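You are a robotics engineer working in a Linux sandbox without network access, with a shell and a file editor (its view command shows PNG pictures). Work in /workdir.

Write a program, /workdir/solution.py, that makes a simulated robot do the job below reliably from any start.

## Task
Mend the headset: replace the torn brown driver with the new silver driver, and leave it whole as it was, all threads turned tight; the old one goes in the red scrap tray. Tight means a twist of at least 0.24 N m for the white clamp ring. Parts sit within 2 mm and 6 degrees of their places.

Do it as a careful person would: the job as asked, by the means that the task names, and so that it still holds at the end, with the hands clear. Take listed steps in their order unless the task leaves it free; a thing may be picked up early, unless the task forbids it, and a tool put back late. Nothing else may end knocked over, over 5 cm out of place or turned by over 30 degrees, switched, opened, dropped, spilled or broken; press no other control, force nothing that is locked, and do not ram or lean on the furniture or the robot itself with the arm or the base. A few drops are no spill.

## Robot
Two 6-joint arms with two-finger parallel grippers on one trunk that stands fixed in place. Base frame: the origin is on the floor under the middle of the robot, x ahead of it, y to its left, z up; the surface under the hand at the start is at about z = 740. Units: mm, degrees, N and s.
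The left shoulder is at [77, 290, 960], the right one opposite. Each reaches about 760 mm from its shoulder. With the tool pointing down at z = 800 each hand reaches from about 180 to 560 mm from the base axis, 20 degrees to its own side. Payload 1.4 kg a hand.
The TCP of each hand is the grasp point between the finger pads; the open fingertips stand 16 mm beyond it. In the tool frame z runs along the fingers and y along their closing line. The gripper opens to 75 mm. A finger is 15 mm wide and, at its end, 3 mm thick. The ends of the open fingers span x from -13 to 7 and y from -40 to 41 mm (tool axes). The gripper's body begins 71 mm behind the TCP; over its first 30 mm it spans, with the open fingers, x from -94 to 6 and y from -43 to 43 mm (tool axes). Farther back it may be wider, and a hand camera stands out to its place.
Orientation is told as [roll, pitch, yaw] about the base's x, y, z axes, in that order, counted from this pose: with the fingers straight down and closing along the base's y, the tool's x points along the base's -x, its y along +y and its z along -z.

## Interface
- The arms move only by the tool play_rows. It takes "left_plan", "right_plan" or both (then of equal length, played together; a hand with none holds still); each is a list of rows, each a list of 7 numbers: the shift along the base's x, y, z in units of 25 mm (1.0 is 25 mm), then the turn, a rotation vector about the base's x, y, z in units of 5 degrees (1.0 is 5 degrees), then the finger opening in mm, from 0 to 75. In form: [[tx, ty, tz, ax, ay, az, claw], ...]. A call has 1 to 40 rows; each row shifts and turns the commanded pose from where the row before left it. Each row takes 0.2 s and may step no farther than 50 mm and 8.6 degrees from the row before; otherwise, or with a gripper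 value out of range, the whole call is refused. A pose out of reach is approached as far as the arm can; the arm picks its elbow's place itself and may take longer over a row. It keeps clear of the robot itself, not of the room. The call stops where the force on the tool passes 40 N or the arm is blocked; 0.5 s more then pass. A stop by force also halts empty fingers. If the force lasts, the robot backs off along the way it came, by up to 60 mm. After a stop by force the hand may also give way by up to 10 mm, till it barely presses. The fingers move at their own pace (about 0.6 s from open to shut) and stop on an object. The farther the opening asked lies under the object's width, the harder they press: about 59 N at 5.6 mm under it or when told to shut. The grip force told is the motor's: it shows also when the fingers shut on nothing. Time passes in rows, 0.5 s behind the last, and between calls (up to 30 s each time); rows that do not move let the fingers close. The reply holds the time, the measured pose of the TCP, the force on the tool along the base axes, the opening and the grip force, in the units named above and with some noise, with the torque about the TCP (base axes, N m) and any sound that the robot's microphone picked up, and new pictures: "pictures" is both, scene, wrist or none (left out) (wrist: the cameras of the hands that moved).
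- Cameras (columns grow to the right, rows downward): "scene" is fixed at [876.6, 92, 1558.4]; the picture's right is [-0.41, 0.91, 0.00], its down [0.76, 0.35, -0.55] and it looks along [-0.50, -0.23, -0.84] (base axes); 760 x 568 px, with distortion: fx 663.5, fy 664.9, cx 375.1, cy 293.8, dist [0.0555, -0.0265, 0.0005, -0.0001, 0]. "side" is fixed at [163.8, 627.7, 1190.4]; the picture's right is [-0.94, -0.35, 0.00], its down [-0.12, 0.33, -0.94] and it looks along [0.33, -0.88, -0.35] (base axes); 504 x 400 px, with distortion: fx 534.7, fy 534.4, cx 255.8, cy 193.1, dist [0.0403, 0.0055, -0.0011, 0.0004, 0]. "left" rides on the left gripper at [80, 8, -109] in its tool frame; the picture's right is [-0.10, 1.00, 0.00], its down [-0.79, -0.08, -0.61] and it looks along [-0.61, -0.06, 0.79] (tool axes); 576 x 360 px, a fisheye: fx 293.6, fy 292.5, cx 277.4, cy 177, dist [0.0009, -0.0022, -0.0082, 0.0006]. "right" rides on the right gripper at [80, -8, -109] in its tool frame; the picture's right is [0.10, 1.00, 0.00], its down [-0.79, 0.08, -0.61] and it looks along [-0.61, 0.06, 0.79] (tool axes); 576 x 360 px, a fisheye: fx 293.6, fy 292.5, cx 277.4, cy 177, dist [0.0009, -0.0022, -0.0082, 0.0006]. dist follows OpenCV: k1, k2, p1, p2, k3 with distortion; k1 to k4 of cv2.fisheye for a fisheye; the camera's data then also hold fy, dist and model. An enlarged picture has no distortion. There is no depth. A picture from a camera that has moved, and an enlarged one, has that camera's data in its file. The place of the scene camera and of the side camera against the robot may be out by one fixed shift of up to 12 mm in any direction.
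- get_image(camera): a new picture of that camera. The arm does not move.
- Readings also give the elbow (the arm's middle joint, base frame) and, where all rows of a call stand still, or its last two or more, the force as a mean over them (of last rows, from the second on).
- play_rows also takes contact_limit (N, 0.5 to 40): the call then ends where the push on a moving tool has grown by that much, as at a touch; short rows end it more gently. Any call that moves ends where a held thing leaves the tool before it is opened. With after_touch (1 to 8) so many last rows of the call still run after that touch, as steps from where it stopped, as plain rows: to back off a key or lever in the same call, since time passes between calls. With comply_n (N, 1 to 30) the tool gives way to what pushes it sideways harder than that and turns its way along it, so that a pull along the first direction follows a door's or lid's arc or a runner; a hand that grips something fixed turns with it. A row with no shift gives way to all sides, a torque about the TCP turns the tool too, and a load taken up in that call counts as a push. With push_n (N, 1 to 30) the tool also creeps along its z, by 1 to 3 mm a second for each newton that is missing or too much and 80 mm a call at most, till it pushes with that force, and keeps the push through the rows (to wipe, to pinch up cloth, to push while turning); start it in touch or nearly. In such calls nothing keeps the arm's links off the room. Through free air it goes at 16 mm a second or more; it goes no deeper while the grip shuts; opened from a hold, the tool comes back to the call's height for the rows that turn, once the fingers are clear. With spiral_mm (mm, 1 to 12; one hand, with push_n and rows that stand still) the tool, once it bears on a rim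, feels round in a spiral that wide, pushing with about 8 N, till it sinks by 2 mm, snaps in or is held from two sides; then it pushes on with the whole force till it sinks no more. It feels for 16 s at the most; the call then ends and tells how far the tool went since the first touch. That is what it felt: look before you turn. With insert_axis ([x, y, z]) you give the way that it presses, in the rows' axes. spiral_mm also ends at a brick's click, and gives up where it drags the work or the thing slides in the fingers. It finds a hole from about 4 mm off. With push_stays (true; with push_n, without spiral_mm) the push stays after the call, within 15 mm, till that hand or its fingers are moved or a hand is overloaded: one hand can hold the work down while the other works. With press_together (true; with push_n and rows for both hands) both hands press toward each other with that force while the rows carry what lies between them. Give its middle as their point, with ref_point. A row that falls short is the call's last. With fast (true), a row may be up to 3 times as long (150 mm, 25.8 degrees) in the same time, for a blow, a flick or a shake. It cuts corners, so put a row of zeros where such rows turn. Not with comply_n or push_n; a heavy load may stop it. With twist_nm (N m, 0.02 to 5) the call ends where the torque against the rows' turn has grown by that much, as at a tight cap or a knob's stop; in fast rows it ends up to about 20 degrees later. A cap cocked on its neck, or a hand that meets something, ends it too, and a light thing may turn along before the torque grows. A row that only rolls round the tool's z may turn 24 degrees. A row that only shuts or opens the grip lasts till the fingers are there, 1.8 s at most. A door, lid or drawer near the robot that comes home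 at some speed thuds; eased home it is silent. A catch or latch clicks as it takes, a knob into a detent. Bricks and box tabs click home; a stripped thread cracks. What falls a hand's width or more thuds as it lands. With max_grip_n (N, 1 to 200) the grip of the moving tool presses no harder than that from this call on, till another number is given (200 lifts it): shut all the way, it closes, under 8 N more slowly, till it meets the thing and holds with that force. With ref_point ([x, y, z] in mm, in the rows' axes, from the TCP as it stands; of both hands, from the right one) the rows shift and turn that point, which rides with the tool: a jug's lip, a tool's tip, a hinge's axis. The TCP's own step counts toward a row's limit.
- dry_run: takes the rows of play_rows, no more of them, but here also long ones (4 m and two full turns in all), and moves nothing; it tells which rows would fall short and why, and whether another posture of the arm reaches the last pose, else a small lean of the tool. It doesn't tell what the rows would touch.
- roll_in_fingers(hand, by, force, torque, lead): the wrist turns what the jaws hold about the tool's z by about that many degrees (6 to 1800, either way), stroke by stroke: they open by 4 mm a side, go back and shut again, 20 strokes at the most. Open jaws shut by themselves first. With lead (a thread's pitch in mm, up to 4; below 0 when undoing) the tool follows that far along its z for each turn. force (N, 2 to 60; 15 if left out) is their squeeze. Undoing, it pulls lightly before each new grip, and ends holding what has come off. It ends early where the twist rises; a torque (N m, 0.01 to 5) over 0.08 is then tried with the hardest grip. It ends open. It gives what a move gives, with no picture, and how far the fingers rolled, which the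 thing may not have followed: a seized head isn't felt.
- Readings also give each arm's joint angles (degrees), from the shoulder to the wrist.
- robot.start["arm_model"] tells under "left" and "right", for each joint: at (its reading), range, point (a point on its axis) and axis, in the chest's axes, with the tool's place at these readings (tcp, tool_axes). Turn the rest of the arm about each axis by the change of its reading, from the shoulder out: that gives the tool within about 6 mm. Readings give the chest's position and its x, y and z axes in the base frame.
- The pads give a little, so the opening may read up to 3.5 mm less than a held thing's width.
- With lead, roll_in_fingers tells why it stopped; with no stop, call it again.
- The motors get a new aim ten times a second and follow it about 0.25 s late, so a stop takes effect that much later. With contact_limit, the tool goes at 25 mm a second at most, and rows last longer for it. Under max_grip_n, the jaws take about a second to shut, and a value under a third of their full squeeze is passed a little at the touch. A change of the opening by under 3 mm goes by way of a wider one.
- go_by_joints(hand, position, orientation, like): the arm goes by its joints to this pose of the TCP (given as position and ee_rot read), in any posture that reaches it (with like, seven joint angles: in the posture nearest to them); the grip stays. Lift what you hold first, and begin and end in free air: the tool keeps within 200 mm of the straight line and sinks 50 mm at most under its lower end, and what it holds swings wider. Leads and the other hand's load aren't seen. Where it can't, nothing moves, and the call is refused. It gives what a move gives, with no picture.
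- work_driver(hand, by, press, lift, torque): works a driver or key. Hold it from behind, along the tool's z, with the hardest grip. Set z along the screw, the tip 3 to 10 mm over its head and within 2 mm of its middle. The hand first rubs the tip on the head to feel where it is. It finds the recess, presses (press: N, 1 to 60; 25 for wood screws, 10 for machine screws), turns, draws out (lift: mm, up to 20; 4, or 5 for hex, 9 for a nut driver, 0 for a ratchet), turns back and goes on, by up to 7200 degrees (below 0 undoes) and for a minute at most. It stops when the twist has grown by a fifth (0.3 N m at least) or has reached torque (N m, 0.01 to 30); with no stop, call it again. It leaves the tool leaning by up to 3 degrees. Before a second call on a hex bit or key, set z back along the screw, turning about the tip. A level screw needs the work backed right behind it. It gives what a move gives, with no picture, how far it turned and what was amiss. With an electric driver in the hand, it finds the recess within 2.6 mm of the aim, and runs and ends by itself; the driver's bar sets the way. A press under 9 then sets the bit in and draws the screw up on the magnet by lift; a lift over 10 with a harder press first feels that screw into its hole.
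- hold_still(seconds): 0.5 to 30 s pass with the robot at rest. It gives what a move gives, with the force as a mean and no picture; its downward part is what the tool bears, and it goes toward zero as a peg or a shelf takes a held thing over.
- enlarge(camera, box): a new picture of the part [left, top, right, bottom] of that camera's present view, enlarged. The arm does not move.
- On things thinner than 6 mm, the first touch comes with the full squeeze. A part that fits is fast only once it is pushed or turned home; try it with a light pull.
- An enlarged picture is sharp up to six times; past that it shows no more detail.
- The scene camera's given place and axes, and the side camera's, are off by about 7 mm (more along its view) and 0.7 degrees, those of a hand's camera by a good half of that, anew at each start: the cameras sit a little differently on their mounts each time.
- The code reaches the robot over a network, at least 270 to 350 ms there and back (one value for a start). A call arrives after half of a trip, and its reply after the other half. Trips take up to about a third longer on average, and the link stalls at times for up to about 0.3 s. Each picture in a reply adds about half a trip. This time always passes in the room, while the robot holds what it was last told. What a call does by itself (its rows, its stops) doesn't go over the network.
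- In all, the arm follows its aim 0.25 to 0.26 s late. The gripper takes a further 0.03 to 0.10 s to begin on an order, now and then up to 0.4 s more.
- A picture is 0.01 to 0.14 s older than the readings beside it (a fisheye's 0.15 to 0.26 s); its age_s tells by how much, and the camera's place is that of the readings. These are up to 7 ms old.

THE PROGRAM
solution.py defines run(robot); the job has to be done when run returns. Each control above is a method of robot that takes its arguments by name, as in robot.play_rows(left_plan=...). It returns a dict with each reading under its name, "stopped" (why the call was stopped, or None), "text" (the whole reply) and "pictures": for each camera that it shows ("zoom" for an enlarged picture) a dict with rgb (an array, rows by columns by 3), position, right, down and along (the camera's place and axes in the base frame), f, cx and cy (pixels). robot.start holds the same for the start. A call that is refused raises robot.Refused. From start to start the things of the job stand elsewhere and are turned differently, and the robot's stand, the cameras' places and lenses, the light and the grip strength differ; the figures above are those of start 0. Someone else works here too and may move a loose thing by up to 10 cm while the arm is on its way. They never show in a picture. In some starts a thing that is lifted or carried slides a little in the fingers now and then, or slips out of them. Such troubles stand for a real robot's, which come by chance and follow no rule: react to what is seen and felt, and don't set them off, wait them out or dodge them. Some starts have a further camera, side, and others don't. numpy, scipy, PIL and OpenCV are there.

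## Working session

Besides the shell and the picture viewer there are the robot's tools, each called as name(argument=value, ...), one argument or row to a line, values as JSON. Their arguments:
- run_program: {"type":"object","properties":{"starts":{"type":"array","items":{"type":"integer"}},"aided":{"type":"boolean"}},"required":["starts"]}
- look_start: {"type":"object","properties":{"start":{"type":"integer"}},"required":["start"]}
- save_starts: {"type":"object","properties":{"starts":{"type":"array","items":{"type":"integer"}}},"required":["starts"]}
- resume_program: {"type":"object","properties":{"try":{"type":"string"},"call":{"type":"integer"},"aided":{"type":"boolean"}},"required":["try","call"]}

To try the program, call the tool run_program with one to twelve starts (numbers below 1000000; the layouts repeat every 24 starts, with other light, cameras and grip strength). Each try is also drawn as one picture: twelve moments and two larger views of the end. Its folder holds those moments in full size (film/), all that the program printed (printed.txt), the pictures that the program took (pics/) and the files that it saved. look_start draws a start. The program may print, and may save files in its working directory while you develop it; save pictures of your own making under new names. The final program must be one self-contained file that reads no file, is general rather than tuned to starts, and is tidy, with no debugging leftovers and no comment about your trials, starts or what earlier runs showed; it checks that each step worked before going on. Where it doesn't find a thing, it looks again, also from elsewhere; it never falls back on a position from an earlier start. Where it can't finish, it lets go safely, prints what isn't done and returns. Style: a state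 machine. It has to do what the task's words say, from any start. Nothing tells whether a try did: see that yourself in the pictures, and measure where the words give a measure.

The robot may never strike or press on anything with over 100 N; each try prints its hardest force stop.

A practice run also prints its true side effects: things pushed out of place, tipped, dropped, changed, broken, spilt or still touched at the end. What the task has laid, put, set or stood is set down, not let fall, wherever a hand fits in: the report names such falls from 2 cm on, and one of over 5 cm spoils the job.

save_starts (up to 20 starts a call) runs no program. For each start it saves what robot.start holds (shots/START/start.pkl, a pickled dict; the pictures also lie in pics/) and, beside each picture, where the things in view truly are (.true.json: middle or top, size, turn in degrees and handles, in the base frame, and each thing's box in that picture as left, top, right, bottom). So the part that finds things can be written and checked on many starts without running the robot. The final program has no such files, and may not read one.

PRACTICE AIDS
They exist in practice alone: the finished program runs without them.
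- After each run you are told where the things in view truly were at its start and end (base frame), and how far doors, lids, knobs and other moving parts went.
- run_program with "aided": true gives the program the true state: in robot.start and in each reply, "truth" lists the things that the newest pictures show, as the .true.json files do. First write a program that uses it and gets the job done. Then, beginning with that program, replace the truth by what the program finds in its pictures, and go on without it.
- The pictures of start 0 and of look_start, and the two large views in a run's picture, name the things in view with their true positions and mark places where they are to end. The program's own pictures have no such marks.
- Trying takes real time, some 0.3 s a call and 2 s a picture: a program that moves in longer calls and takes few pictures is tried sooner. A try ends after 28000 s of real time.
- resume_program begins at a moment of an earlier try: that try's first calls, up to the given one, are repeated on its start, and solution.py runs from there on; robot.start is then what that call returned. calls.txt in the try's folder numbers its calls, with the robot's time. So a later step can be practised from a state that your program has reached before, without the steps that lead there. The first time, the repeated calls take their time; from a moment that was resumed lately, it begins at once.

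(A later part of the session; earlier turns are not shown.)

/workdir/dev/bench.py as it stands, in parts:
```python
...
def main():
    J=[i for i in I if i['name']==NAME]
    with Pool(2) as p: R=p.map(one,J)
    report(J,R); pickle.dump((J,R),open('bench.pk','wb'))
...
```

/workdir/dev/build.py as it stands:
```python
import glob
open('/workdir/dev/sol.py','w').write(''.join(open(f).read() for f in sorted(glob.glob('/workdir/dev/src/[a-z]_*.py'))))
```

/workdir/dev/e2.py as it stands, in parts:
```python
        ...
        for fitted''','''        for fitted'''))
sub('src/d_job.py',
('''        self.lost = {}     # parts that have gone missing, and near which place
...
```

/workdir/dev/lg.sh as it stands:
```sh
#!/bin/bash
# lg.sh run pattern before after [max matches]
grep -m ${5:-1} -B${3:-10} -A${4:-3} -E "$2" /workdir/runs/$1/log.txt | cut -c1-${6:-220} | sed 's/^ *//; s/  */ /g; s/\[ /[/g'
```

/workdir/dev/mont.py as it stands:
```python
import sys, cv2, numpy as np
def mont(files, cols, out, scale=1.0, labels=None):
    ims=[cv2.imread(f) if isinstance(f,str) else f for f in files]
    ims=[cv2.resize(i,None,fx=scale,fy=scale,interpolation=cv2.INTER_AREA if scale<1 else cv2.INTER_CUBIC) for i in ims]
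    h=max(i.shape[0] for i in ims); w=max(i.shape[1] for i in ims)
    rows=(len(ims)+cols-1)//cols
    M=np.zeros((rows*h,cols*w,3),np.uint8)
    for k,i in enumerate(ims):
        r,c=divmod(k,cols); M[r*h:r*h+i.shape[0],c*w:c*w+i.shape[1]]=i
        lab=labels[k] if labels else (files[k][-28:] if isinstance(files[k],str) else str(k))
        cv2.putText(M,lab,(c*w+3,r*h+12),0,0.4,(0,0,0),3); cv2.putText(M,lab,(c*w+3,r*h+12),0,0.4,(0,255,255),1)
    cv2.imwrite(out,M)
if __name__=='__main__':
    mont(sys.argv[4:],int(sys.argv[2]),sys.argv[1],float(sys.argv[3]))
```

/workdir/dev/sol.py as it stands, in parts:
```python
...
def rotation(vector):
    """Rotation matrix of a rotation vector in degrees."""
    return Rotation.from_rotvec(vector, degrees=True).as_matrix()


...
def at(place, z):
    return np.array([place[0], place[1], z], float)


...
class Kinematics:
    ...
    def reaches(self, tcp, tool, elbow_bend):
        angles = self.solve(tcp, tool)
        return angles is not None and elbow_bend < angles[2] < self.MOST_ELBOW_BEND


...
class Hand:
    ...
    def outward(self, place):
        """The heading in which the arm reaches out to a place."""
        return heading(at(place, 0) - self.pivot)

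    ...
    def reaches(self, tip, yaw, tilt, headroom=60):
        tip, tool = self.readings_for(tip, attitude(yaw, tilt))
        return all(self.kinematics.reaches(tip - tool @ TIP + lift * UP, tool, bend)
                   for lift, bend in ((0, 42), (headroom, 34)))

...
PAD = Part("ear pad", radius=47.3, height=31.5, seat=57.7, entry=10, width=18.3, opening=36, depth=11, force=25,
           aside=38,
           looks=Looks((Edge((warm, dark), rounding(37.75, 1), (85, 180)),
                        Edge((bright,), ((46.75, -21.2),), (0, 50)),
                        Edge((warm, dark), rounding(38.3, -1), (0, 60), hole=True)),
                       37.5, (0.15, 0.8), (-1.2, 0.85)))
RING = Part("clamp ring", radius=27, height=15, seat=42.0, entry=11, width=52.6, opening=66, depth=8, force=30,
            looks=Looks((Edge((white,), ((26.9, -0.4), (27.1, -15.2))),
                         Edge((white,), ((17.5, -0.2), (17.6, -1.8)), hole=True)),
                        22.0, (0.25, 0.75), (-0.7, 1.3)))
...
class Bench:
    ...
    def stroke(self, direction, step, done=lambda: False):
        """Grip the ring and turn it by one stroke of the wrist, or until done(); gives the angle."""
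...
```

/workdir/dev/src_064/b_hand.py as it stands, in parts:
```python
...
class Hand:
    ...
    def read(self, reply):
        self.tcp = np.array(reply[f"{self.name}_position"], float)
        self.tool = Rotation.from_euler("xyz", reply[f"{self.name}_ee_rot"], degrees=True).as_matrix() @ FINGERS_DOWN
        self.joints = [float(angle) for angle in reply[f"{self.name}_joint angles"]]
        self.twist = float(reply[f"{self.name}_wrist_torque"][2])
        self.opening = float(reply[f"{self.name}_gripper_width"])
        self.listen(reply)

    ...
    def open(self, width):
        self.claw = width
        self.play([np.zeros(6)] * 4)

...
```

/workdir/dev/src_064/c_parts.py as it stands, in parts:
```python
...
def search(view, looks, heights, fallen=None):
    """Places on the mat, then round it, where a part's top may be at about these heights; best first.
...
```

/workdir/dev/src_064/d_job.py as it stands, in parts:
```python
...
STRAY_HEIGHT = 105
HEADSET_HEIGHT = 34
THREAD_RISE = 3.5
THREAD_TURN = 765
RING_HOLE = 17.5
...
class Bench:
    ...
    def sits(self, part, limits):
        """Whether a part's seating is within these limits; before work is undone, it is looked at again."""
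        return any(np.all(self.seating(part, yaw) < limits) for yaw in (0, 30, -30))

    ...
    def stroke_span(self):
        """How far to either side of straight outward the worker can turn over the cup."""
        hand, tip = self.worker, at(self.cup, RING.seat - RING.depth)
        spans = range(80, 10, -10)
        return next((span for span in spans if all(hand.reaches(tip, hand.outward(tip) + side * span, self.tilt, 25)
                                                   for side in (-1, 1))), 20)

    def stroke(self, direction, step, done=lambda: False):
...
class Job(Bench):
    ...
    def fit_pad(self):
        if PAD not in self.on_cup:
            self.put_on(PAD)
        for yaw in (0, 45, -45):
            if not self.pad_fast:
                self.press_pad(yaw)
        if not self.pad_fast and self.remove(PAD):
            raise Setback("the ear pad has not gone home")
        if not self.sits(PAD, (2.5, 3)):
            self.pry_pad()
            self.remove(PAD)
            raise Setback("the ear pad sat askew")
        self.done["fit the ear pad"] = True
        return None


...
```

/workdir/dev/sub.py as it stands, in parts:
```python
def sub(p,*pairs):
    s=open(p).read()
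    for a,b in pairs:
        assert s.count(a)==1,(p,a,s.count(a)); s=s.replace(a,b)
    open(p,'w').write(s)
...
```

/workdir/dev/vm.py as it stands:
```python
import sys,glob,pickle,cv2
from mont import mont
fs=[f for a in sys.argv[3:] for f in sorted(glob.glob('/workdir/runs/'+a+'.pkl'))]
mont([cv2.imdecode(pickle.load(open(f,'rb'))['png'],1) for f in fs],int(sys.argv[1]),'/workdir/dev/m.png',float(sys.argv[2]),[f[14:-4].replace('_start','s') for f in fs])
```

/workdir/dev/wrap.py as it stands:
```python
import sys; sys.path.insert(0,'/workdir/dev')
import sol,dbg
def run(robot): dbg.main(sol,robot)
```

View /workdir/dev/m.png

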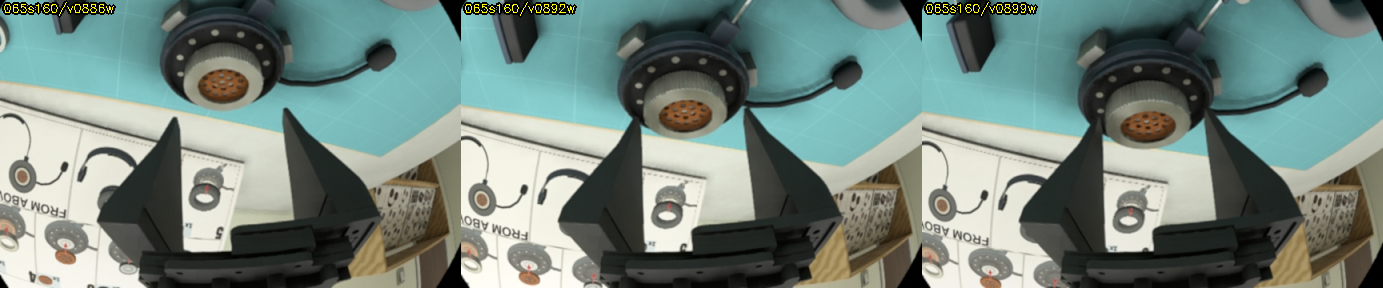

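```bash
cd /workdir/dev; cat > e5.py <<'E'
from sub import *
sub('src/d_job.py',
('''        """How far to either side of straight outward the worker can turn over the cup."""
        hand, tip = self.worker, at(self.cup, RING.seat - RING.depth)
        spans = range(80, 10, -10)
        return next((span for span in spans if all(hand.reaches(tip, hand.outward(tip) + side * span, self.tilt, 25)
                                                   for side in (-1, 1))), 20)
''','''        """How far to either side of straight outward the worker can turn over the cup, with reach to spare."""
        hand, yaw = self.worker, self.worker.outward(self.cup)
        tip = at(self.cup, RING.seat - RING.depth) + 10 * rotation([0, 0, yaw])[:, 0]
        return next((span for span in range(80, 10, -10)
                     if all(hand.reaches(tip, yaw + side * span, self.tilt, 25) for side in (-1, 1))), 20)
'''),
('''        if not self.sits(PAD, (2.5, 3)):''','''        if not self.sits(PAD, (2 + NEST_PLAY, 3)):'''),
('''HEADSET_HEIGHT = 34
''','''HEADSET_HEIGHT = 34
NEST_PLAY = 3
'''))
E
python3 e5.py && python3 build.py && awk 'length>120' sol.py; for s in 151 153 158 160 162 161; do echo $s $(grep -o 'stroke -\?1 angle=[0-9]*' ../runs/065_start$s/log.txt | sed 's/.*=//' | tr '\n' ' '); done; cp stress.py ../solution.py
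```

```text
151 158 158 158 158 159 158 158 158 158 125
153 159 159 159 159 159 158 158 159 158 145
158 79 79 78 78 78 79 79 79 79 79 98 78 79 79 78 78 79 79 78 45
160 79 58 58 79 59 58 78 59 58 79 58 79 39 98 78 78 78 78 78 78 78 76
162 79 78 98 78 78 98 98 98 79 98 98 99 98 98 99 99 76
161 159 158 159 159 159 158 158 158 158 126
```

run_program(
  starts=[164,165,166,167,184,182],
  aided=true,
)

```text
start 164: the program ran to its end; ended at 1952 s after 1286 calls; force stops 0; side effects: none; picture: runs/066_start164/film.png
truly, at the start (base frame, mm): new silver driver middle [486.0, -221.0, 760.0], turned -2.0 degrees; copper grille middle [447.0, 95.0, 789.0], turned -90.0 degrees; white clamp ring middle [447.0, 95.0, 787.0], turned -90.0 degrees; grey ear pad middle [447.0, 95.0, 793.0], turned -90.0 degrees; torn brown driver middle [447.0, 95.0, 783.0], turned -90.0 degrees; scrap top [345.0, -215.0, 756.0], turned -90.0 degrees; red scrap tray middle [345.0, -215.0, 763.0], turned -90.0 degrees; one-ear headset middle [387.0, 98.0, 768.0], turned -90.0 degrees; teal work board middle [385.0, 65.0, 756.0], turned -90.0 degrees
truly, at the end (base frame, mm): new silver driver middle [447.0, 94.0, 783.0], turned 49.0 degrees; copper grille middle [447.0, 95.0, 789.0], turned -81.0 degrees; white clamp ring middle [447.0, 94.0, 786.0], turned -53.0 degrees; grey ear pad middle [447.0, 94.0, 793.0], turned -111.0 degrees; torn brown driver middle [346.0, -215.0, 764.0], turned -129.0 degrees; scrap top [345.0, -215.0, 756.0], turned -90.0 degrees; red scrap tray middle [345.0, -215.0, 763.0], turned -90.0 degrees; one-ear headset middle [388.0, 98.0, 768.0], turned -91.0 degrees; teal work board middle [385.0, 65.0, 756.0], turned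 -90.0 degrees
get bearings
loosen pad
take pad off
  INJECTED drop of ear pad in row 2/10 at call 80
  setback: injected
recover
  setback: the fingers read 0.1 mm on the ear pad
recover
take pad off
unscrew ring
take ring off
take grille off
take old driver out
  INJECTED drop of torn driver in row 1/8 at call 462
  setback: injected
recover
take old driver out
scrap old driver
check tray
fit new driver
fit grille
  setback: the grille no longer lies where it did
recover
fit grille
  INJECTED drop of grille in row 4/14 at call 776
  setback: injected
recover
fit grille
set ring on
tighten ring
fit pad
  setback: the ear pad no longer lies where it did
recover
fit pad
  INJECTED drop of ear pad in row 2/9 at call 1134
  setback: injected
recover
  setback: the left arm was stopped: stopped in row 12 (left hand): the held thing left the tool; the commanded pose is now the measured one
recover
fit pad
The headset is mended.

start 165: the program crashed; ended at 723 s after 461 calls; force stops 0; side effects: none; picture: runs/066_start165/film.png
truly, at the start (base frame, mm): new silver driver middle [574.0, -55.0, 760.0], turned 161.0 degrees; copper grille middle [497.0, 145.0, 789.0], turned -90.0 degrees; white clamp ring middle [497.0, 145.0, 787.0], turned -90.0 degrees; grey ear pad middle [497.0, 145.0, 793.0], turned -90.0 degrees; torn brown driver middle [497.0, 145.0, 783.0], turned -90.0 degrees; scrap top [395.0, -165.0, 756.0], turned -90.0 degrees; red scrap tray middle [395.0, -165.0, 763.0], turned -90.0 degrees; one-ear headset middle [437.0, 147.0, 768.0], turned -90.0 degrees; teal work board middle [435.0, 115.0, 756.0], turned -90.0 degrees
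truly, at the end (base frame, mm): new silver driver middle [574.0, -55.0, 760.0], turned 161.0 degrees; copper grille middle [502.0, 311.0, 755.0], turned -79.0 degrees; white clamp ring middle [381.0, 335.0, 760.0], turned 8.0 degrees; grey ear pad middle [350.0, 231.0, 767.0], turned -85.0 degrees; torn brown driver middle [394.0, 44.0, 760.0], turned 34.0 degrees; scrap top [395.0, -165.0, 756.0], turned -90.0 degrees; one-ear headset middle [435.0, 147.0, 768.0], turned -89.0 degrees; teal work board middle [435.0, 115.0, 756.0], turned -90.0 degrees; red scrap tray middle [395.0, -165.0, 763.0], turned -90.0 degrees; headset leaflet middle [734.0, 36.0, 873.0], turned -94.0 degrees
ack: injected
recover
take old driver out
  INJECTED drop of torn driver in row 5/13 at call 415
  setback: injected
recover
  INJECTED drop of upturned torn driver in row 0/17 at call 461
Traceback (most recent call last):
  File "solution.py", line 4, in run
    def run(robot): dbg.main(sol,robot)
                    ~~~~~~~~^^^^^^^^^^^
  File "/workdir/dev/dbg.py", line 107, in main
    if resume is None: sol.run(Count(robot))
                       ~~~~~~~^^^^^^^^^^^^^^
  File "/workdir/dev/sol.py", line 2132, in run
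    Job(robot).run()
    ~~~~~~~~~~~~~~^^
  File "/workdir/dev/sol.py", line 1942, in run
    state = state()
  File "/workdir/dev/dbg.py", line 99, in g
    save_job(sol,s,f'job_{s.robot.n:04d}_{name}.pk'); print(f'    == {name} at call {s.robot.n}, t={s.robot.last.get("t")}, real {time.strftime("%H:%M:%S")}'); return f(s)
                                                                                                                                                                       ~^^^
  File "/workdir/dev/sol.py", line 1983, in recover
    self.retrieve(part)
    ~~~~~~~~~~~~~^^^^^^
  File "/workdir/dev/sol.py", line 1535, in retrieve
    return self.set_right(hand, seen, tilt)
           ~~~~~~~~~~~~~~^^^^^^^^^^^^^^^^^^
  File "/workdir/dev/sol.py", line 1570, in set_right
    hand = self.turn_over(hand)
  File "/workdir/dev/sol.py", line 1589, in turn_over
    self.rest(hand)
    ~~~~~~~~~^^^^^^
  File "/workdir/dev/sol.py", line 1316, in rest
    hand.move(tip, axes, pace=25)
    ~~~~~~~~~^^^^^^^^^^^^^^^^^^^^
  File "/workdir/dev/sol.py", line 650, in move
    self.nudge(self.mat_axes.T @ (tip - self.aim_tcp - self.aim_tool @ TIP),
    ~~~~~~~~~~^^^^^^^^^^^^^^^^^^^^^^^^^^^^^^^^^^^^^^^^^^^^^^^^^^^^^^^^^^^^^^
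  File "/workdir/dev/sol.py", line 640, in nudge
    self.play(steps[start:start + 40])
    ~~~~~~~~~^^^^^^^^^^^^^^^^^^^^^^^^^
  File "/workdir/dev/dbg.py", line 126, in play2
    if names[part.name] in t['name']: print('    TRUTH',{k:v for k,v in t.items() if k not in('box','handles')})
       ~~~~~^^^^^^^^^^^
KeyError: 'upturned torn driver'

start 166: the program ran to its end; ended at 3615 s after 2512 calls; force stops 0; side effects: none; picture: runs/066_start166/film.png
truly, at the start (base frame, mm): new silver driver middle [626.0, -185.0, 760.0], turned 85.0 degrees; copper grille middle [547.0, 95.0, 789.0], turned -90.0 degrees; white clamp ring middle [547.0, 95.0, 787.0], turned -90.0 degrees; grey ear pad middle [547.0, 95.0, 793.0], turned -90.0 degrees; torn brown driver middle [547.0, 95.0, 783.0], turned -90.0 degrees; scrap top [445.0, -215.0, 756.0], turned -90.0 degrees; red scrap tray middle [445.0, -215.0, 763.0], turned -90.0 degrees; one-ear headset middle [487.0, 98.0, 768.0], turned -90.0 degrees; teal work board middle [485.0, 65.0, 756.0], turned -90.0 degrees
truly, at the end (base frame, mm): new silver driver middle [549.0, 93.0, 783.0], turned 100.0 degrees; copper grille middle [549.0, 92.0, 789.0], turned -133.0 degrees; white clamp ring middle [549.0, 93.0, 786.0], turned -45.0 degrees; grey ear pad middle [549.0, 93.0, 793.0], turned -108.0 degrees; torn brown driver middle [447.0, -216.0, 764.0], turned -128.0 degrees; scrap top [445.0, -215.0, 756.0], turned -90.0 degrees; red scrap tray middle [445.0, -215.0, 763.0], turned -90.0 degrees; one-ear headset middle [489.0, 97.0, 768.0], turned -92.0 degrees; teal work board middle [486.0, 65.0, 756.0], turned -90.0 degrees
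get bearings
loosen pad
take pad off
unscrew ring
take ring off
take grille off
take old driver out
scrap old driver
check tray
fit new driver
fit grille
  INJECTED drop of grille in row 4/10 at call 981
  setback: injected
recover
fit grille
  INJECTED drop of grille in row 3/14 at call 1092
  setback: injected
recover
fit grille
set ring on
  INJECTED drop of clamp ring in row 6/12 at call 1258
  setback: injected
recover
set ring on
tighten ring
fit pad
  setback: the left arm was stopped: stopped in row 3 (left hand): the held thing left the tool; the commanded pose is now the measured one
recover
fit pad
  setback: the ear pad does not sit level in the fingers
recover
fit pad
  INJECTED drop of ear pad in row 3/13 at call 1990
  setback: injected
recover
fit pad
  setback: the left arm was stopped: out of reach
recover
  INJECTED drop of ear pad in row 4/14 at call 2098
  setback: injected
recover
  setback: the left arm was stopped: stopped in row 2 (left hand): the held thing left the tool; the commanded pose is now the measured one
recover
  setback: the left arm was stopped: stopped in row 2 (left hand): the held thing left the tool; the commanded pose is now the measured one
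recover
  INJECTED drop of ear pad in row 5/10 at call 2271
  setback: injected
recover
fit pad
  setback: the ear pad no longer lies where it did
recover
fit pad
The headset is mended.

start 167: the program ran to its end; ended at 2559 s after 1606 calls; force stops 0; side effects: none; picture: runs/066_start167/film.png
truly, at the start (base frame, mm): new silver driver middle [539.0, -29.0, 760.0], turned 68.0 degrees; copper grille middle [547.0, 145.0, 789.0], turned -90.0 degrees; white clamp ring middle [547.0, 145.0, 787.0], turned -90.0 degrees; grey ear pad middle [547.0, 145.0, 793.0], turned -90.0 degrees; torn brown driver middle [547.0, 145.0, 783.0], turned -90.0 degrees; scrap top [523.0, -137.0, 756.0], turned 147.0 degrees; one-ear headset middle [487.0, 147.0, 768.0], turned -90.0 degrees; teal work board middle [485.0, 115.0, 756.0], turned -90.0 degrees; red scrap tray middle [523.0, -137.0, 763.0], turned 147.0 degrees
truly, at the end (base frame, mm): new silver driver middle [547.0, 146.0, 783.0], turned 80.0 degrees; copper grille middle [534.0, 216.0, 764.0], turned -75.0 degrees; white clamp ring middle [425.0, 327.0, 760.0], turned -16.0 degrees; grey ear pad middle [418.0, 212.0, 767.0], turned 14.0 degrees; torn brown driver middle [525.0, -138.0, 764.0], turned -119.0 degrees; scrap top [523.0, -137.0, 756.0], turned 147.0 degrees; red scrap tray middle [523.0, -137.0, 763.0], turned 147.0 degrees; one-ear headset middle [488.0, 147.0, 768.0], turned -89.0 degrees; teal work board middle [486.0, 114.0, 756.0], turned -90.0 degrees
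get bearings
loosen pad
take pad off
  INJECTED drop of ear pad in row 5/10 at call 79
  setback: injected
recover
  INJECTED drop of ear pad in row 4/14 at call 126
  setback: injected
recover
take pad off
unscrew ring
take ring off
take grille off
take old driver out
  INJECTED drop of torn driver in row 4/13 at call 786
  setback: injected
recover
take old driver out
scrap old driver
  INJECTED drop of torn driver in row 0/13 at call 840
  setback: injected
recover
scrap old driver
  INJECTED drop of torn driver in row 2/13 at call 899
  setback: injected
recover
scrap old driver
check tray
fit new driver
fit grille
  INJECTED drop of grille in row 6/10 at call 1140
  setback: injected
recover
  setback: the fingers do not get round the grille
recover
  setback: the fingers do not get round the grille
recover
  setback: the fingers do not get round the grille
recover
  setback: the left arm was stopped: stopped in row 1 (left hand): the arm was blocked (hand on something outside); the commanded pose is now the measured one
recover
  setback: the fingers do not come over the grille
recover
  setback: the fingers do not get round the grille
recover
  setback: the left arm was stopped: stopped in row 1 (left hand): the arm was blocked (hand on something outside); the commanded pose is now the measured one
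recover
  setback: the fingers do not get round the grille
recover
  setback: the fingers do not get round the grille
recover
  setback: the fingers do not get round the grille
Giving up at: recover
Not done: fit the grille; tighten the clamp ring; fit the ear pad

start 184: the program ran to its end; ended at 2153 s after 1524 calls; force stops 0; side effects: none; picture: runs/066_start184/film.png
truly, at the start (base frame, mm): new silver driver middle [636.0, -190.0, 760.0], turned 117.0 degrees; copper grille middle [547.0, 95.0, 789.0], turned -90.0 degrees; white clamp ring middle [547.0, 95.0, 787.0], turned -90.0 degrees; grey ear pad middle [547.0, 95.0, 793.0], turned -90.0 degrees; torn brown driver middle [547.0, 95.0, 783.0], turned -90.0 degrees; scrap top [472.0, -158.0, 756.0], turned 10.0 degrees; red scrap tray middle [472.0, -158.0, 763.0], turned 10.0 degrees; teal work board middle [485.0, 65.0, 756.0], turned -90.0 degrees; one-ear headset middle [487.0, 98.0, 768.0], turned -90.0 degrees
truly, at the end (base frame, mm): new silver driver middle [549.0, 93.0, 783.0], turned 174.0 degrees; copper grille middle [548.0, 93.0, 789.0], turned -99.0 degrees; white clamp ring middle [549.0, 93.0, 786.0], turned -119.0 degrees; grey ear pad middle [549.0, 93.0, 793.0], turned -29.0 degrees; torn brown driver middle [472.0, -159.0, 764.0], turned -123.0 degrees; scrap top [472.0, -158.0, 756.0], turned 10.0 degrees; red scrap tray middle [472.0, -158.0, 763.0], turned 10.0 degrees; one-ear headset middle [489.0, 97.0, 768.0], turned -92.0 degrees; teal work board middle [485.0, 65.0, 756.0], turned -90.0 degrees
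get bearings
loosen pad
take pad off
  INJECTED drop of ear pad in row 6/10 at call 80
  setback: injected
recover
take pad off
unscrew ring
take ring off
take grille off
take old driver out
scrap old driver
check tray
fit new driver
  setback: the new driver no longer lies where it did
recover
fit new driver
fit grille
set ring on
  setback: the clamp ring no longer lies where it did
recover
set ring on
tighten ring
fit pad
The headset is mended.

start 182: the program ran to its end; ended at 2132 s after 1640 calls; force stops 0; side effects: none; picture: runs/066_start182/film.png
truly, at the start (base frame, mm): new silver driver middle [598.0, -195.0, 760.0], turned -2.0 degrees; copper grille middle [547.0, 95.0, 789.0], turned -90.0 degrees; white clamp ring middle [547.0, 95.0, 787.0], turned -90.0 degrees; grey ear pad middle [547.0, 95.0, 793.0], turned -90.0 degrees; torn brown driver middle [547.0, 95.0, 783.0], turned -90.0 degrees; scrap top [445.0, -215.0, 756.0], turned -90.0 degrees; red scrap tray middle [445.0, -215.0, 763.0], turned -90.0 degrees; teal work board middle [485.0, 65.0, 756.0], turned -90.0 degrees; one-ear headset middle [487.0, 98.0, 768.0], turned -90.0 degrees
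truly, at the end (base frame, mm): new silver driver middle [549.0, 93.0, 783.0], turned 14.0 degrees; copper grille middle [549.0, 93.0, 789.0], turned -98.0 degrees; white clamp ring middle [549.0, 93.0, 786.0], turned -78.0 degrees; grey ear pad middle [549.0, 93.0, 793.0], turned -91.0 degrees; torn brown driver middle [447.0, -215.0, 764.0], turned -130.0 degrees; scrap top [445.0, -215.0, 756.0], turned -90.0 degrees; red scrap tray middle [445.0, -215.0, 763.0], turned -90.0 degrees; one-ear headset middle [489.0, 98.0, 768.0], turned -92.0 degrees; teal work board middle [485.0, 65.0, 756.0], turned -90.0 degrees
get bearings
loosen pad
take pad off
unscrew ring
take ring off
take grille off
take old driver out
scrap old driver
check tray
fit new driver
  INJECTED drop of new driver in row 4/14 at call 817
  setback: injected
recover
fit new driver
fit grille
set ring on
tighten ring
fit pad
The headset is mended.
```

```bash
cd /workdir/dev; sed -i "s/names\[part.name\] in/names[part.kind.name] in/" dbg.py; for r in 066_start184 066_start182 065_start160 064_start150 064_start149 065_start157; do echo $r $(grep -o 'stroke 1 angle=[0-9]*' ../runs/$r/log.txt | sed 's/.*=//' | paste -sd+ | bc) $(grep -o 'stroke -1 angle=[0-9]*' ../runs/$r/log.txt | sed 's/.*=//' | paste -sd+ | bc); grep 'stroke -1' ../runs/$r/log.txt | tail -2; done; ./lg.sh 066_start167 'INJECTED drop of grille' 1 45 1 210
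```

```text
066_start184
    [1405] stroke -1 angle=57 twists=[0.1, 0.19, 0.24, 0.33, 0.34, 0.49]
    [1429] stroke -1 angle=24 twists=[0.41, 0.57, 0.97]
066_start182
    [1531] stroke -1 angle=38 twists=[0.12, 0.12, 0.17, 0.26]
    [1554] stroke -1 angle=35 twists=[0.35, 0.45, 0.58, 0.9]
065_start160
    [1131] stroke -1 angle=78 twists=[0.12, 0.12, 0.11, 0.11, 0.12, 0.16, 0.08, 0.12]
    [1159] stroke -1 angle=76 twists=[0.12, 0.12, 0.16, 0.21, 0.28, 0.29, 0.35, 0.64]
064_start150
    [958] stroke -1 angle=118 twists=[0.09, 0.07, 0.08, 0.12, 0.08, 0.08, 0.11, 0.07, 0.06, 0.08, 0.08, 0.1]
    [987] stroke -1 angle=65 twists=[0.14, 0.18, 0.25, 0.25, 0.53, 0.53, 0.81]
064_start149
    [910] stroke -1 angle=118 twists=[0.08, 0.06, 0.07, 0.08, 0.11, 0.09, 0.07, 0.06, 0.09, 0.1, 0.11, 0.1]
    [936] stroke -1 angle=55 twists=[0.11, 0.25, 0.25, 0.38, 0.44, 0.68]
065_start157
    [843] stroke -1 angle=159 twists=[0.06, 0.07, 0.09, 0.09, 0.1, 0.1, 0.08, 0.05, 0.05, 0.06, 0.1, 0.07, 0.05, 0.08, 0.04, 0.06]
    [880] stroke -1 angle=134 twists=[0.09, 0.08, 0.07, 0.08, 0.12, 0.07, 0.15, 0.14, 0.18, 0.21, 0.3, 0.41, 0.51, 0.89]
fit grille: guess=[60.3 204.6 5.9] top=[60.6 205. 6.1] at_h=[60.8 205. 5.9] lean=0.1 q=1.00
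INJECTED drop of grille in row 6/10 at call 1140
TRUTH {'name': 'copper grille', 'centre': [543.0, 214.0, 767.0], 'size': [45.0, 45.0, 6.0], 'yaw': -81.0, 'tilt': 34, 'foot_top_z': [751.0, 783.0]}
setback: injected
recover
== recover at call 1140, t=1697.4, real 16:34:27
[1146] look l tip=[-195. 268.5 215.7] rpy=[0.4 -12.8 -9.8] jump=[-0.5 -0.7 0.7] n=[437, 448] w=75.3
fit* 1s grille: guess=[66.4 96.2 9.6] top=[59.5 98.2 16.6] at_h=[67.8 93.7 9.6] lean=34.2@-176 q=0.89
fit* 1s grille: guess=[-7.5 -247.5 23.9] None
fit* 1s upturned grille: guess=[66.4 96.2 9.6] top=[61.2 96. 17.3] at_h=[70.4 91. 9.6] lean=35.2@-179 q=0.89
fit* 1s upturned grille: guess=[-7.5 -247.5 23.9] None
[1153] look l tip=[67.7 99.7 57.5] rpy=[0.3 -12.5 -10.5] jump=[1.7 4.5 -1.1] n=[265] w=58.0
fit* 1s grille: guess=[61.2 96. 17.3] top=[56.3 99.1 18. ] at_h=[56.7 99. 17.3] lean=34.0@-174 q=1.00
fit* 1s upturned grille: guess=[61.2 96. 17.3] top=[53.7 98.8 21.9] at_h=[56.5 98.1 17.3] lean=34.1@-174 q=1.00
[1159] look l tip=[58.4 97.5 54.3] rpy=[-0.3 -12.3 9.1] jump=[0.3 -0.4 0.4] n=[285] w=58.0
fit* 1s grille: guess=[56.3 99.1 18. ] top=[56.4 99. 17.6] at_h=[56.1 98.9 18. ] lean=34.3@-178 q=1.00
[1165] descend () {'above': 16.6} ok=True steps=5 tip-goal=[0.1 -0.4 17.7]
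[1166] look l tip=[58.3 97.3 27.8] rpy=[-0.5 -13. 9.2] jump=[0.3 -1.6 0.1] n=[277] w=58.0
fit* 1s grille: guess=[56.4 99. 17.6] top=[56.3 98.9 17.7] at_h=[56.4 98.9 17.6] lean=32.3@-175 q=1.00
[1171] descend () {'above': 11.1} ok=False steps=4 tip-goal=[0.6 -1.5 15.5]
[1174] descend () {'stall': 3} ok=False steps=3 tip-goal=[0.8 -1.2 14.5]
setback: the fingers do not get round the grille
recover
== recover at call 1175, t=1760.0, real 16:35:24
[1181] look l tip=[-195.3 265.9 216.1] rpy=[0. -12.5 -9.7] jump=[-1. -1.8 1.5] n=[433, 433] w=74.9
fit* 1s grille: guess=[68.2 92.6 5.6] top=[56.8 99.1 16.5] at_h=[69.7 92.2 5.6] lean=31.9@-177 q=1.00
fit* 1s grille: guess=[46.6 104.1 5.2] top=[57. 99. 16.4] at_h=[70.2 91.9 5.2] lean=32.0@-176 q=1.00
fit* 1s grille: guess=[-22.5 -217.5 39.9] None
fit* 1s upturned grille: guess=[68.2 92.6 5.6] top=[55.1 98.8 20.6] at_h=[72.8 89.3 5.6] lean=32.0@-177 q=1.00
fit* 1s upturned grille: guess=[46.6 104.1 5.2] top=[55.2 98.7 20.5] at_h=[73.3 89. 5.2] lean=31.9@-177 q=1.00
fit* 1s upturned grille: guess=[-22.5 -217.5 39.9] None
[1190] look l tip=[62.9 102.3 56.9] rpy=[0.1 -12.4 -10.3] jump=[1.9 4.3 -1.7] n=[270] w=58.0
fit* 1s grille: guess=[56.8 99.1 16.5] top=[54.4 99.7 17.2] at_h=[54.8 99.6 16.5] lean=31.8@-174 q=1.00
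fit* 1s upturned grille: guess=[56.8 99.1 16.5] top=[52. 99.5 21.1] at_h=[55. 98.6 16.5] lean=31.8@-174 q=1.00
[1195] look l tip=[58.3 99.4 55.9] rpy=[-0.4 -12.4 9.3] jump=[0.3 0.1 0.4] n=[289] w=58.0
fit* 1s grille: guess=[54.4 99.7 17.2] top=[54.6 99.8 16.9] at_h=[54.3 99.7 17.2] lean=32.6@-175 q=1.00
[1203] descend () {'above': 16.6} ok=True steps=6 tip-goal=[1.2 -2.2 17. ]
[1204] look l tip=[57.8 97.7 26.6] rpy=[-0.7 -12.8 9.9] jump=[0.5 -0.2 0.2] n=[262] w=58.0
fit* 1s grille: guess=[54.6 99.8 16.9] top=[54. 99.7 16.6] at_h=[53.8 99.7 16.9] lean=29.8@-175 q=1.00
[1208] descend () {'above': 11.1} ok=False steps=3 tip-goal=[2.4 -0.5 16.7]
[1211] descend () {'stall': 3} ok=False steps=3 tip-goal=[2.1 -1.4 15.8]
setback: the fingers do not get round the grille
recover
== recover at call 1212, t=1828.2, real 16:36:25
[1218] look l tip=[-196.4 265.2 215.8] rpy=[0.2 -12.8 -10. ] jump=[-1.1 -3.5 0.4] n=[431, 429] w=75.1
fit* 1s grille: guess=[66. 92.7 4.3] top=[53.3 100.6 15.9] at_h=[66.9 93.3 4.3] lean=30.5@-175 q=1.00
fit* 1s grille: guess=[14. 109.7 29. ] top=[52.7 101. 16.6] at_h=[38.2 108.7 29. ] lean=30.2@-175 q=1.00bash: bc: command not found
bash: bc: command not found
bash: bc: command not found
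bash: bc: command not found
bash: bc: command not found
bash: bc: command not found
bash: bc: command not found
bash: bc: command not found
bash: bc: command not found
bash: bc: command not found
bash: bc: command not found
bash: bc: command not found
```

```bash
cd /workdir/dev; python3 vm.py 2 1.0 066_start167/v1159w 066_start167/v1166w; grep -A400 'INJECTED drop of grille' ../runs/066_start167/log.txt | grep -B4 'setback' | grep -E 'look|setback' | cut -c1-120
```

```text
  setback: injected
    [1166] look l  tip=[58.3 97.3 27.8] rpy=[ -0.5 -13.    9.2] jump=[ 0.3 -1.6  0.1] n=[277] w=58.0
  setback: the fingers do not get round the grille
    [1204] look l  tip=[57.8 97.7 26.6] rpy=[ -0.7 -12.8   9.9] jump=[ 0.5 -0.2  0.2] n=[262] w=58.0
  setback: the fingers do not get round the grille
    [1242] look l  tip=[54.1 99.4 26.5] rpy=[ -0.6 -12.2  10.1] jump=[ 0.3 -0.3  0. ] n=[278] w=58.4
  setback: the fingers do not get round the grille
  setback: the left arm was stopped: stopped in row 1 (left hand): the arm was blocked (hand on something outside); the 
    [1352] look l  tip=[54.9 99.3 29.4] rpy=[ -1.1 -16.5 -20.2] jump=[ 0.7 -0.5  1.2] n=[197] w=58.7
    [1357] look l  tip=[55.1 99.1 29.4] rpy=[ -0.9 -18.3 -20.3] jump=[ 0.3 -0.1  0.2] n=[206] w=58.7
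    [1362] look l  tip=[55.2 98.9 29.4] rpy=[ -0.6 -20.  -20.4] jump=[ 0.3 -0.1  0.1] n=[198] w=58.7
    [1367] look l  tip=[55.4 98.8 29.4] rpy=[ -0.5 -21.8 -20.5] jump=[ 0.3 -0.5  0.2] n=[194] w=58.7
  setback: the fingers do not come over the grille
    [1404] look l  tip=[ 51.3 100.3  32.7] rpy=[  0.  -12.3   9.5] jump=[ 0.2 -0.3  1.1] n=[279] w=58.8
  setback: the fingers do not get round the grille
  setback: the left arm was stopped: stopped in row 1 (left hand): the arm was blocked (hand on something outside); the 
    [1503] look l  tip=[ 52.8 101.2  27.4] rpy=[ -0.5 -12.4  40.1] jump=[1.1 0.6 0.6] n=[214] w=58.1
  setback: the fingers do not get round the grille
    [1547] look l  tip=[51.8 99.  29.7] rpy=[ -0.  -12.3 -20.6] jump=[ 0.2 -0.3  0.5] n=[229] w=58.2
  setback: the fingers do not get round the grille
    [1590] look l  tip=[ 51.7 100.9  32.8] rpy=[  0.1 -11.9   9.8] jump=[0.3 0.1 0.7] n=[288] w=58.6
  setback: the fingers do not get round the grille
```

View /workdir/dev/m.png

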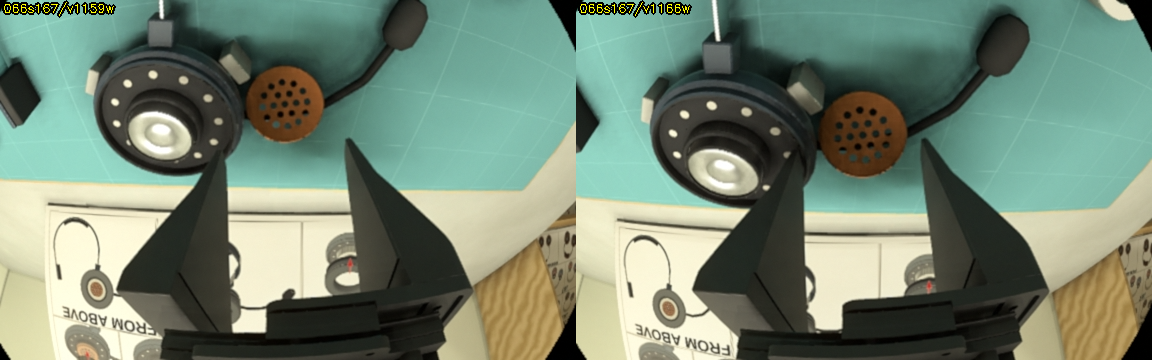

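```bash
cd /workdir/dev; cat > t3.py <<'E'
import glob,re,os
n=0
for f in sorted(glob.glob('../runs/0[4-6]*/log.txt')):
    d=os.path.dirname(f)
    if not glob.glob(d+'/job_0000*'): continue
    L=open(f).read().split('\n'); n+=1; state=''; part=''
    for i,l in enumerate(L):
        m=re.search(r'== (\w+)',l)
        if m: state=m.group(1)
        m=re.search(r'fit\*? (?:\d+s )?([a-z ]+): guess',l)
        if m: part=m.group(1)
        if 'setback' in l and ('left the tool' in l or 'slipped' in l):
            fs=[x for x in L[i:i+60] if 'fit*' in x and 'top=' in x and 'q=0.5' not in x and 'q=0.6' not in x]
            print(d[8:],state,part,'|',fs and re.sub(r'guess=\[.*?\]|at_h=\[.*?\]','',fs[0]).strip(),'|',L[-2][:30])
print(n)
E
python3 t3.py
```

```text
040_start26 unscrew_ring clamp ring | [] | Not done: take the torn driver
040_start26 unscrew_ring clamp ring | [] | Not done: take the torn driver
040_start26 unscrew_ring clamp ring | [] | Not done: take the torn driver
040_start26 unscrew_ring clamp ring | [] | Not done: take the torn driver
040_start27 unscrew_ring clamp ring | [] | Not done: take the torn driver
040_start27 unscrew_ring clamp ring | [] | Not done: take the torn driver
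040_start27 unscrew_ring clamp ring | [] | Not done: take the torn driver
040_start29 unscrew_ring clamp ring | [] | Not done: take the torn driver
040_start29 unscrew_ring clamp ring | [] | Not done: take the torn driver
040_start38 set_ring_on clamp ring | [] | Not done: tighten the clamp ri
040_start38 set_ring_on clamp ring | [] | Not done: tighten the clamp ri
040_start38 set_ring_on clamp ring | [] | Not done: tighten the clamp ri
040_start38 set_ring_on clamp ring | [] | Not done: tighten the clamp ri
040_start38 set_ring_on clamp ring | [] | Not done: tighten the clamp ri
040_start38 set_ring_on clamp ring | [] | Not done: tighten the clamp ri
040_start38 set_ring_on clamp ring | [] | Not done: tighten the clamp ri
040_start38 set_ring_on clamp ring | [] | Not done: tighten the clamp ri
040_start38 set_ring_on clamp ring | [] | Not done: tighten the clamp ri
043_start31 fit_grille grille | [] | Not done: fit the grille; tigh
043_start32 take_pad_off ear pad | [] | Not done: take the torn driver
052_start91 fit_pad ear pad | fit* 2s ear pad:  top=[-85.7 110.7  29.6]  lean=0.6 q=1.00 | The headset is mended.
065_start152 take_pad_off grille | fit* 1s ear pad:  top=[58.9 24.4 62.5]  lean=0.2 q=0.76 | The headset is mended.
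065_start153 fit_pad ear pad | fit* 0s ear pad:  top=[ -0.8 173.2  38.9]  lean=8.6@141 q=0.95 | The headset is mended.
065_start154 fit_pad ear pad | fit* 1s ear pad:  top=[-0.5 88.9 47.6]  lean=23.6@123 q=0.88 | The headset is mended.
066_start164 recover ear pad | fit* 1s ear pad:  top=[ 25.9 248.5  31.5]  lean=0.5 q=1.00 | The headset is mended.
066_start166 fit_pad ear pad | fit* 0s ear pad:  top=[-87.9 118.7  31.3]  lean=0.2 q=1.00 | The headset is mended.
066_start166 recover ear pad | fit* 0s ear pad:  top=[-1.2 95.  45.3]  lean=21.5@137 q=0.97 | The headset is mended.
066_start166 recover ear pad | fit* 0s ear pad:  top=[ 82.  204.3  55.1]  lean=35.3@-0 q=0.76 | The headset is mended.
98
```

```bash
cd /workdir/dev; cat > t3.py <<'E'
import glob,re,os,numpy as np
def vec(s): return np.array([float(x) for x in s.split()])
R=[]
for f in sorted(glob.glob('../runs/0[5-6]*/log.txt')):
    d=os.path.dirname(f)
    if not glob.glob(d+'/job_0000*'): continue
    L=open(f).read().split('\n')
    for i,l in enumerate(L):
        if 'shut 25' in l:
            w=float(re.search(r'w=([\d.]+)',l).group(1)); t=re.search(r'tip=\[(.*?)\]',L[i+1]); p=re.search(r'top=\[(.*?)\].*lean=([\d.]+)',L[i+2])
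            if not(t and p) or w<5: continue
            j=next((k for k in range(i+1,len(L)) if '== ' in L[k] or 'shut' in L[k]),len(L)); seg=' '.join(L[i:j])
            leans=[float(x) for x in re.findall(r'fit\S* (?:\d+s )?ear pad[^=]*=[^=]*=[^=]*=\[[^=]*lean=([\d.]+)',seg)]
            ws=[float(x) for x in re.findall(r' w=([\d.]+)',seg) if float(x)<25]
            R.append((d[8:],round(vec(p.group(1))[2]-vec(t.group(1))[2],1),w,min(ws),float(p.group(2)),max(leans),'SLIP' if 'left the tool' in seg else 'inj' if 'INJECTED' in seg else 'lean' if 'not sit level' in seg else ''))
for r in R:
    if r[-1] or r[5]>2.5 and r[4]<2: print(r)
ok=np.array([r[1:6] for r in R if not r[-1]]); print(len(ok)); print(np.percentile(ok,[0,10,50,90,100],axis=0).round(1))
E
python3 t3.py; ./lg.sh 065_start154 'STOPPED' 4 1 1 900;  ./lg.sh 065_start153 'not sit level' 8 0 1 200
```

```text
('052_start81', np.float64(13.0), 17.0, 16.5, 0.1, 3.8, '')
('052_start82', np.float64(10.2), 17.9, 17.9, 0.5, 2.7, '')
('052_start91', np.float64(12.2), 17.0, 17.0, 0.2, 0.2, 'SLIP')
('062_start123', np.float64(12.3), 16.7, 16.7, 1.0, 3.6, '')
('062_start137', np.float64(11.2), 16.6, 15.6, 0.5, 13.2, 'lean')
('062_start142', np.float64(11.4), 18.0, 17.9, 0.3, 3.5, '')
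('063_start133', np.float64(11.8), 16.7, 16.6, 0.5, 2.6, '')
('064_start147', np.float64(10.6), 17.4, 17.4, 0.5, 3.5, '')
('065_start152', np.float64(10.8), 18.1, 18.1, 0.6, 0.6, 'SLIP')
('065_start153', np.float64(10.7), 17.2, 16.6, 0.3, 4.6, 'lean')
('065_start153', np.float64(13.1), 16.7, 16.7, 0.0, 0.0, 'SLIP')
('065_start154', np.float64(11.5), 18.1, 18.1, 0.5, 0.5, 'SLIP')
('065_start160', np.float64(10.6), 18.3, 18.3, 0.6, 2.7, '')
('066_start164', np.float64(11.2), 16.7, 16.6, 0.5, 0.5, 'inj')
('066_start164', np.float64(11.6), 17.6, 17.6, 1.0, 1.0, 'inj')
('066_start164', np.float64(11.4), 16.5, 16.5, 11.0, 11.0, 'SLIP')
('066_start166', np.float64(10.9), 18.1, 18.0, 0.6, 0.6, 'SLIP')
('066_start166', np.float64(10.0), 17.4, 16.7, 0.4, 4.9, 'lean')
('066_start166', np.float64(10.3), 17.0, 17.0, 0.2, 0.2, 'inj')
('066_start166', np.float64(15.5), 15.3, 15.3, 28.1, 28.1, 'SLIP')
('066_start166', np.float64(10.7), 18.2, 18.2, 21.8, 21.8, 'SLIP')
('066_start166', np.float64(10.6), 16.8, 16.8, 21.6, 21.6, 'inj')
('066_start166', np.float64(11.6), 16.8, 16.8, 0.1, 2.6, '')
('066_start167', np.float64(13.4), 17.0, 17.0, 0.4, 0.4, 'inj')
('066_start167', np.float64(11.8), 17.5, 17.5, 16.6, 16.6, 'inj')
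('066_start184', np.float64(12.1), 18.1, 18.1, 0.8, 0.8, 'inj')
136
[[ 9.  16.2 16.   0.   0.1]
 [10.6 16.6 16.6  0.1  0.3]
 [11.5 17.6 17.5  0.5  0.9]
 [12.9 18.3 18.3  1.6  3.4]
 [14.7 20.2 19.8 33.7 33.7]]
[885] descend () {'stall': 3} ok=True steps=5 tip-goal=[-0.2 0. -0.3]
[887] shut 25 w=18.1 moved=[-1.1 -0.4 -0.5] lag=[-1.3 -0.8 0. ]
[888] look l tip=[-67.4 153.4 20. ] rpy=[0.1 -12.4 -12.7] jump=[-0. 0.8 0.1] n=[364] w=18.1
fit ear pad: guess=[-76.1 116.4 31.5] top=[-76. 116.7 31.5] at_h=[-76. 116.7 31.5] lean=0.5 q=0.99
[900] STOPPED stopped in row 10 (left hand): the held thing left the tool; the commanded pose is now the measured one
TEXT t: 1192.5 | left_position: [494.2, 187.7, 854.6] | left_ee_rot: [-0.9, -14.6, -18.5] | left_force: [3.9, -1.9, -0.3] | left_wrist_torque: [0.01, 0.09, -0.02] | left_gripper_width: 0.2 | left_finger_force: 22.6 | left_joint angles: [14.2, 39.4, 0.0, 79.6, 46.6, 88.0, -4.2] | left_elbow: [241.8, 257.1, 1165.0] | right_position: [282.8, -224.6, 982.8] | right_ee_rot: [-0.1, -9.6, 50.6] | right_force: [-0.1, 0.6, -0.5] | right_wrist_torque: [-0.07, 0.02, -0.05] | right_gripper_width: 74.8 | right_finger_force: 0.1 | right_joint angles: [20.7, -7.5, 0.0, 110.0, 69.1, 85.4, -29.5] | right_elbow: [44.6, -302.9, 1221.7] | left joints allow a turn about the tool's z of: [110.0, -120.0] | chest position: [0.1, 0.0, 960.0] | chest axes: [[1.0, 0.0, 0.0], [0.0, 1.0, 0.0], [0.0, 0.0, 1.0]] | stopped in row 10 (left hand): the held thing left the tool; the commanded pose is now the measured o
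[893] descend () {'above': 14.5} ok=True steps=1 tip-goal=[0.8 -0.6 15.5]
[898] descend () {'stall': 3} ok=True steps=5 tip-goal=[-0. 0.3 0.2]
[900] shut 25 w=17.2 moved=[-0.1 -0.1 -0.1] lag=[1.4 -3.8 -0.8]
[901] look l tip=[-79.1 146.1 20.7] rpy=[-0.2 -11.8 -5. ] jump=[0.1 -0. 0. ] n=[387] w=17.2
fit ear pad: guess=[-83.8 108.3 31.5] top=[-82.4 108.7 31.4] at_h=[-82.6 108.8 31.5] lean=0.3 q=0.97
[917] look l tip=[69.7 68.9 72.6] rpy=[-0.4 -12.2 -12.1] jump=[-1.2 2.2 -0.6] n=[296] w=16.6
cup None
fit ear pad: guess=[61.5 32.4 83.5] top=[61.7 32. 81.3] at_h=[59.6 33.5 83.5] lean=4.6@179 q=0.87
setback: the ear pad does not sit level in the fingers
```

```bash
cd /workdir/dev; ls ../runs/065_start157/ | grep job_ | tail -3; grep -l -i crack ../runs/*/log.txt ../runs/*/printed.txt 2>/dev/null | head; grep -h 'stroke -1' ../runs/0[4-6]*/log.txt | grep -o '[0-9.]*\]' | tr -d ']' | sort -n | tail -8 | tr '\n' ' '
N=$(ls ../runs/065_start157/ | grep 'job_.*fit_pad' | head -1 | cut -c5-8); echo $N
cat > ../solution.py <<E
import sys; sys.path.insert(0,'/workdir/dev')
import sol,dbg
def body(job):
    T=[]
    def feel(): T.append(round(job.worker.twist,2)); return len(T)>=16
    job.stroke(-1,5,feel); print(T,job.heard[-3:])
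def run(robot): dbg.main(sol,robot,resume=('065_start157',int('$N')),body=body)
E
```

```text
job_0637_set_ring_on.pk
job_0725_tighten_ring.pk
job_0884_fit_pad.pk
1660 1686 1711 1737 1761 1784 1810 1835 0884
```

resume_program(
  try="065_start157",
  call=884,
)

```text
start 157: the program ran to its end; ended at 1334 s after 38 calls; force stops 0; side effects: none; picture: runs/067_start157/film.png
truly, at the start (base frame, mm): new silver driver middle [580.0, -118.0, 760.0], turned 116.0 degrees; copper grille middle [497.0, 145.0, 789.0], turned -90.0 degrees; white clamp ring middle [497.0, 145.0, 787.0], turned -90.0 degrees; grey ear pad middle [497.0, 145.0, 793.0], turned -90.0 degrees; torn brown driver middle [497.0, 145.0, 783.0], turned -90.0 degrees; scrap top [429.0, -83.0, 756.0], turned 81.0 degrees; red scrap tray middle [429.0, -83.0, 763.0], turned 81.0 degrees; teal work board middle [435.0, 115.0, 756.0], turned -90.0 degrees; one-ear headset middle [437.0, 147.0, 768.0], turned -90.0 degrees
truly, at the end (base frame, mm): new silver driver middle [495.0, 145.0, 783.0], turned 134.0 degrees; copper grille middle [494.0, 146.0, 789.0], turned -104.0 degrees; white clamp ring middle [495.0, 145.0, 786.0], turned -80.0 degrees; grey ear pad middle [350.0, 224.0, 767.0], turned -88.0 degrees; torn brown driver middle [433.0, -83.0, 764.0], turned -138.0 degrees; scrap top [429.0, -83.0, 756.0], turned 81.0 degrees; one-ear headset middle [435.0, 148.0, 768.0], turned -90.0 degrees; teal work board middle [435.0, 115.0, 756.0], turned -90.0 degrees; red scrap tray middle [429.0, -83.0, 763.0], turned 81.0 degrees; headset leaflet middle [790.0, -7.0, 873.0], turned -73.0 degrees
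[0.62, 0.98, 1.06, 0.92, 0.94, 0.85, 0.52, 0.88, 1.09, 1.05, 0.91, 0.52, 0.64, 0.71] ['pop', 'pop']
```

```bash
cd /workdir/dev; grep -h 'stroke -1' ../runs/0[4-6]*/log.txt | grep -o '[0-9.]*\]$' | tr -d ']' | sort -n | tail -12 | tr '\n' ' '
```

```text
0.84 0.84 0.85 0.85 0.87 0.87 0.87 0.89 0.9 0.91 0.97 1.01 
```

```bash
cd /workdir/dev; cp sol.py sol_068.py; cp wrap.py ../solution.py
```

```text
(no output)
```

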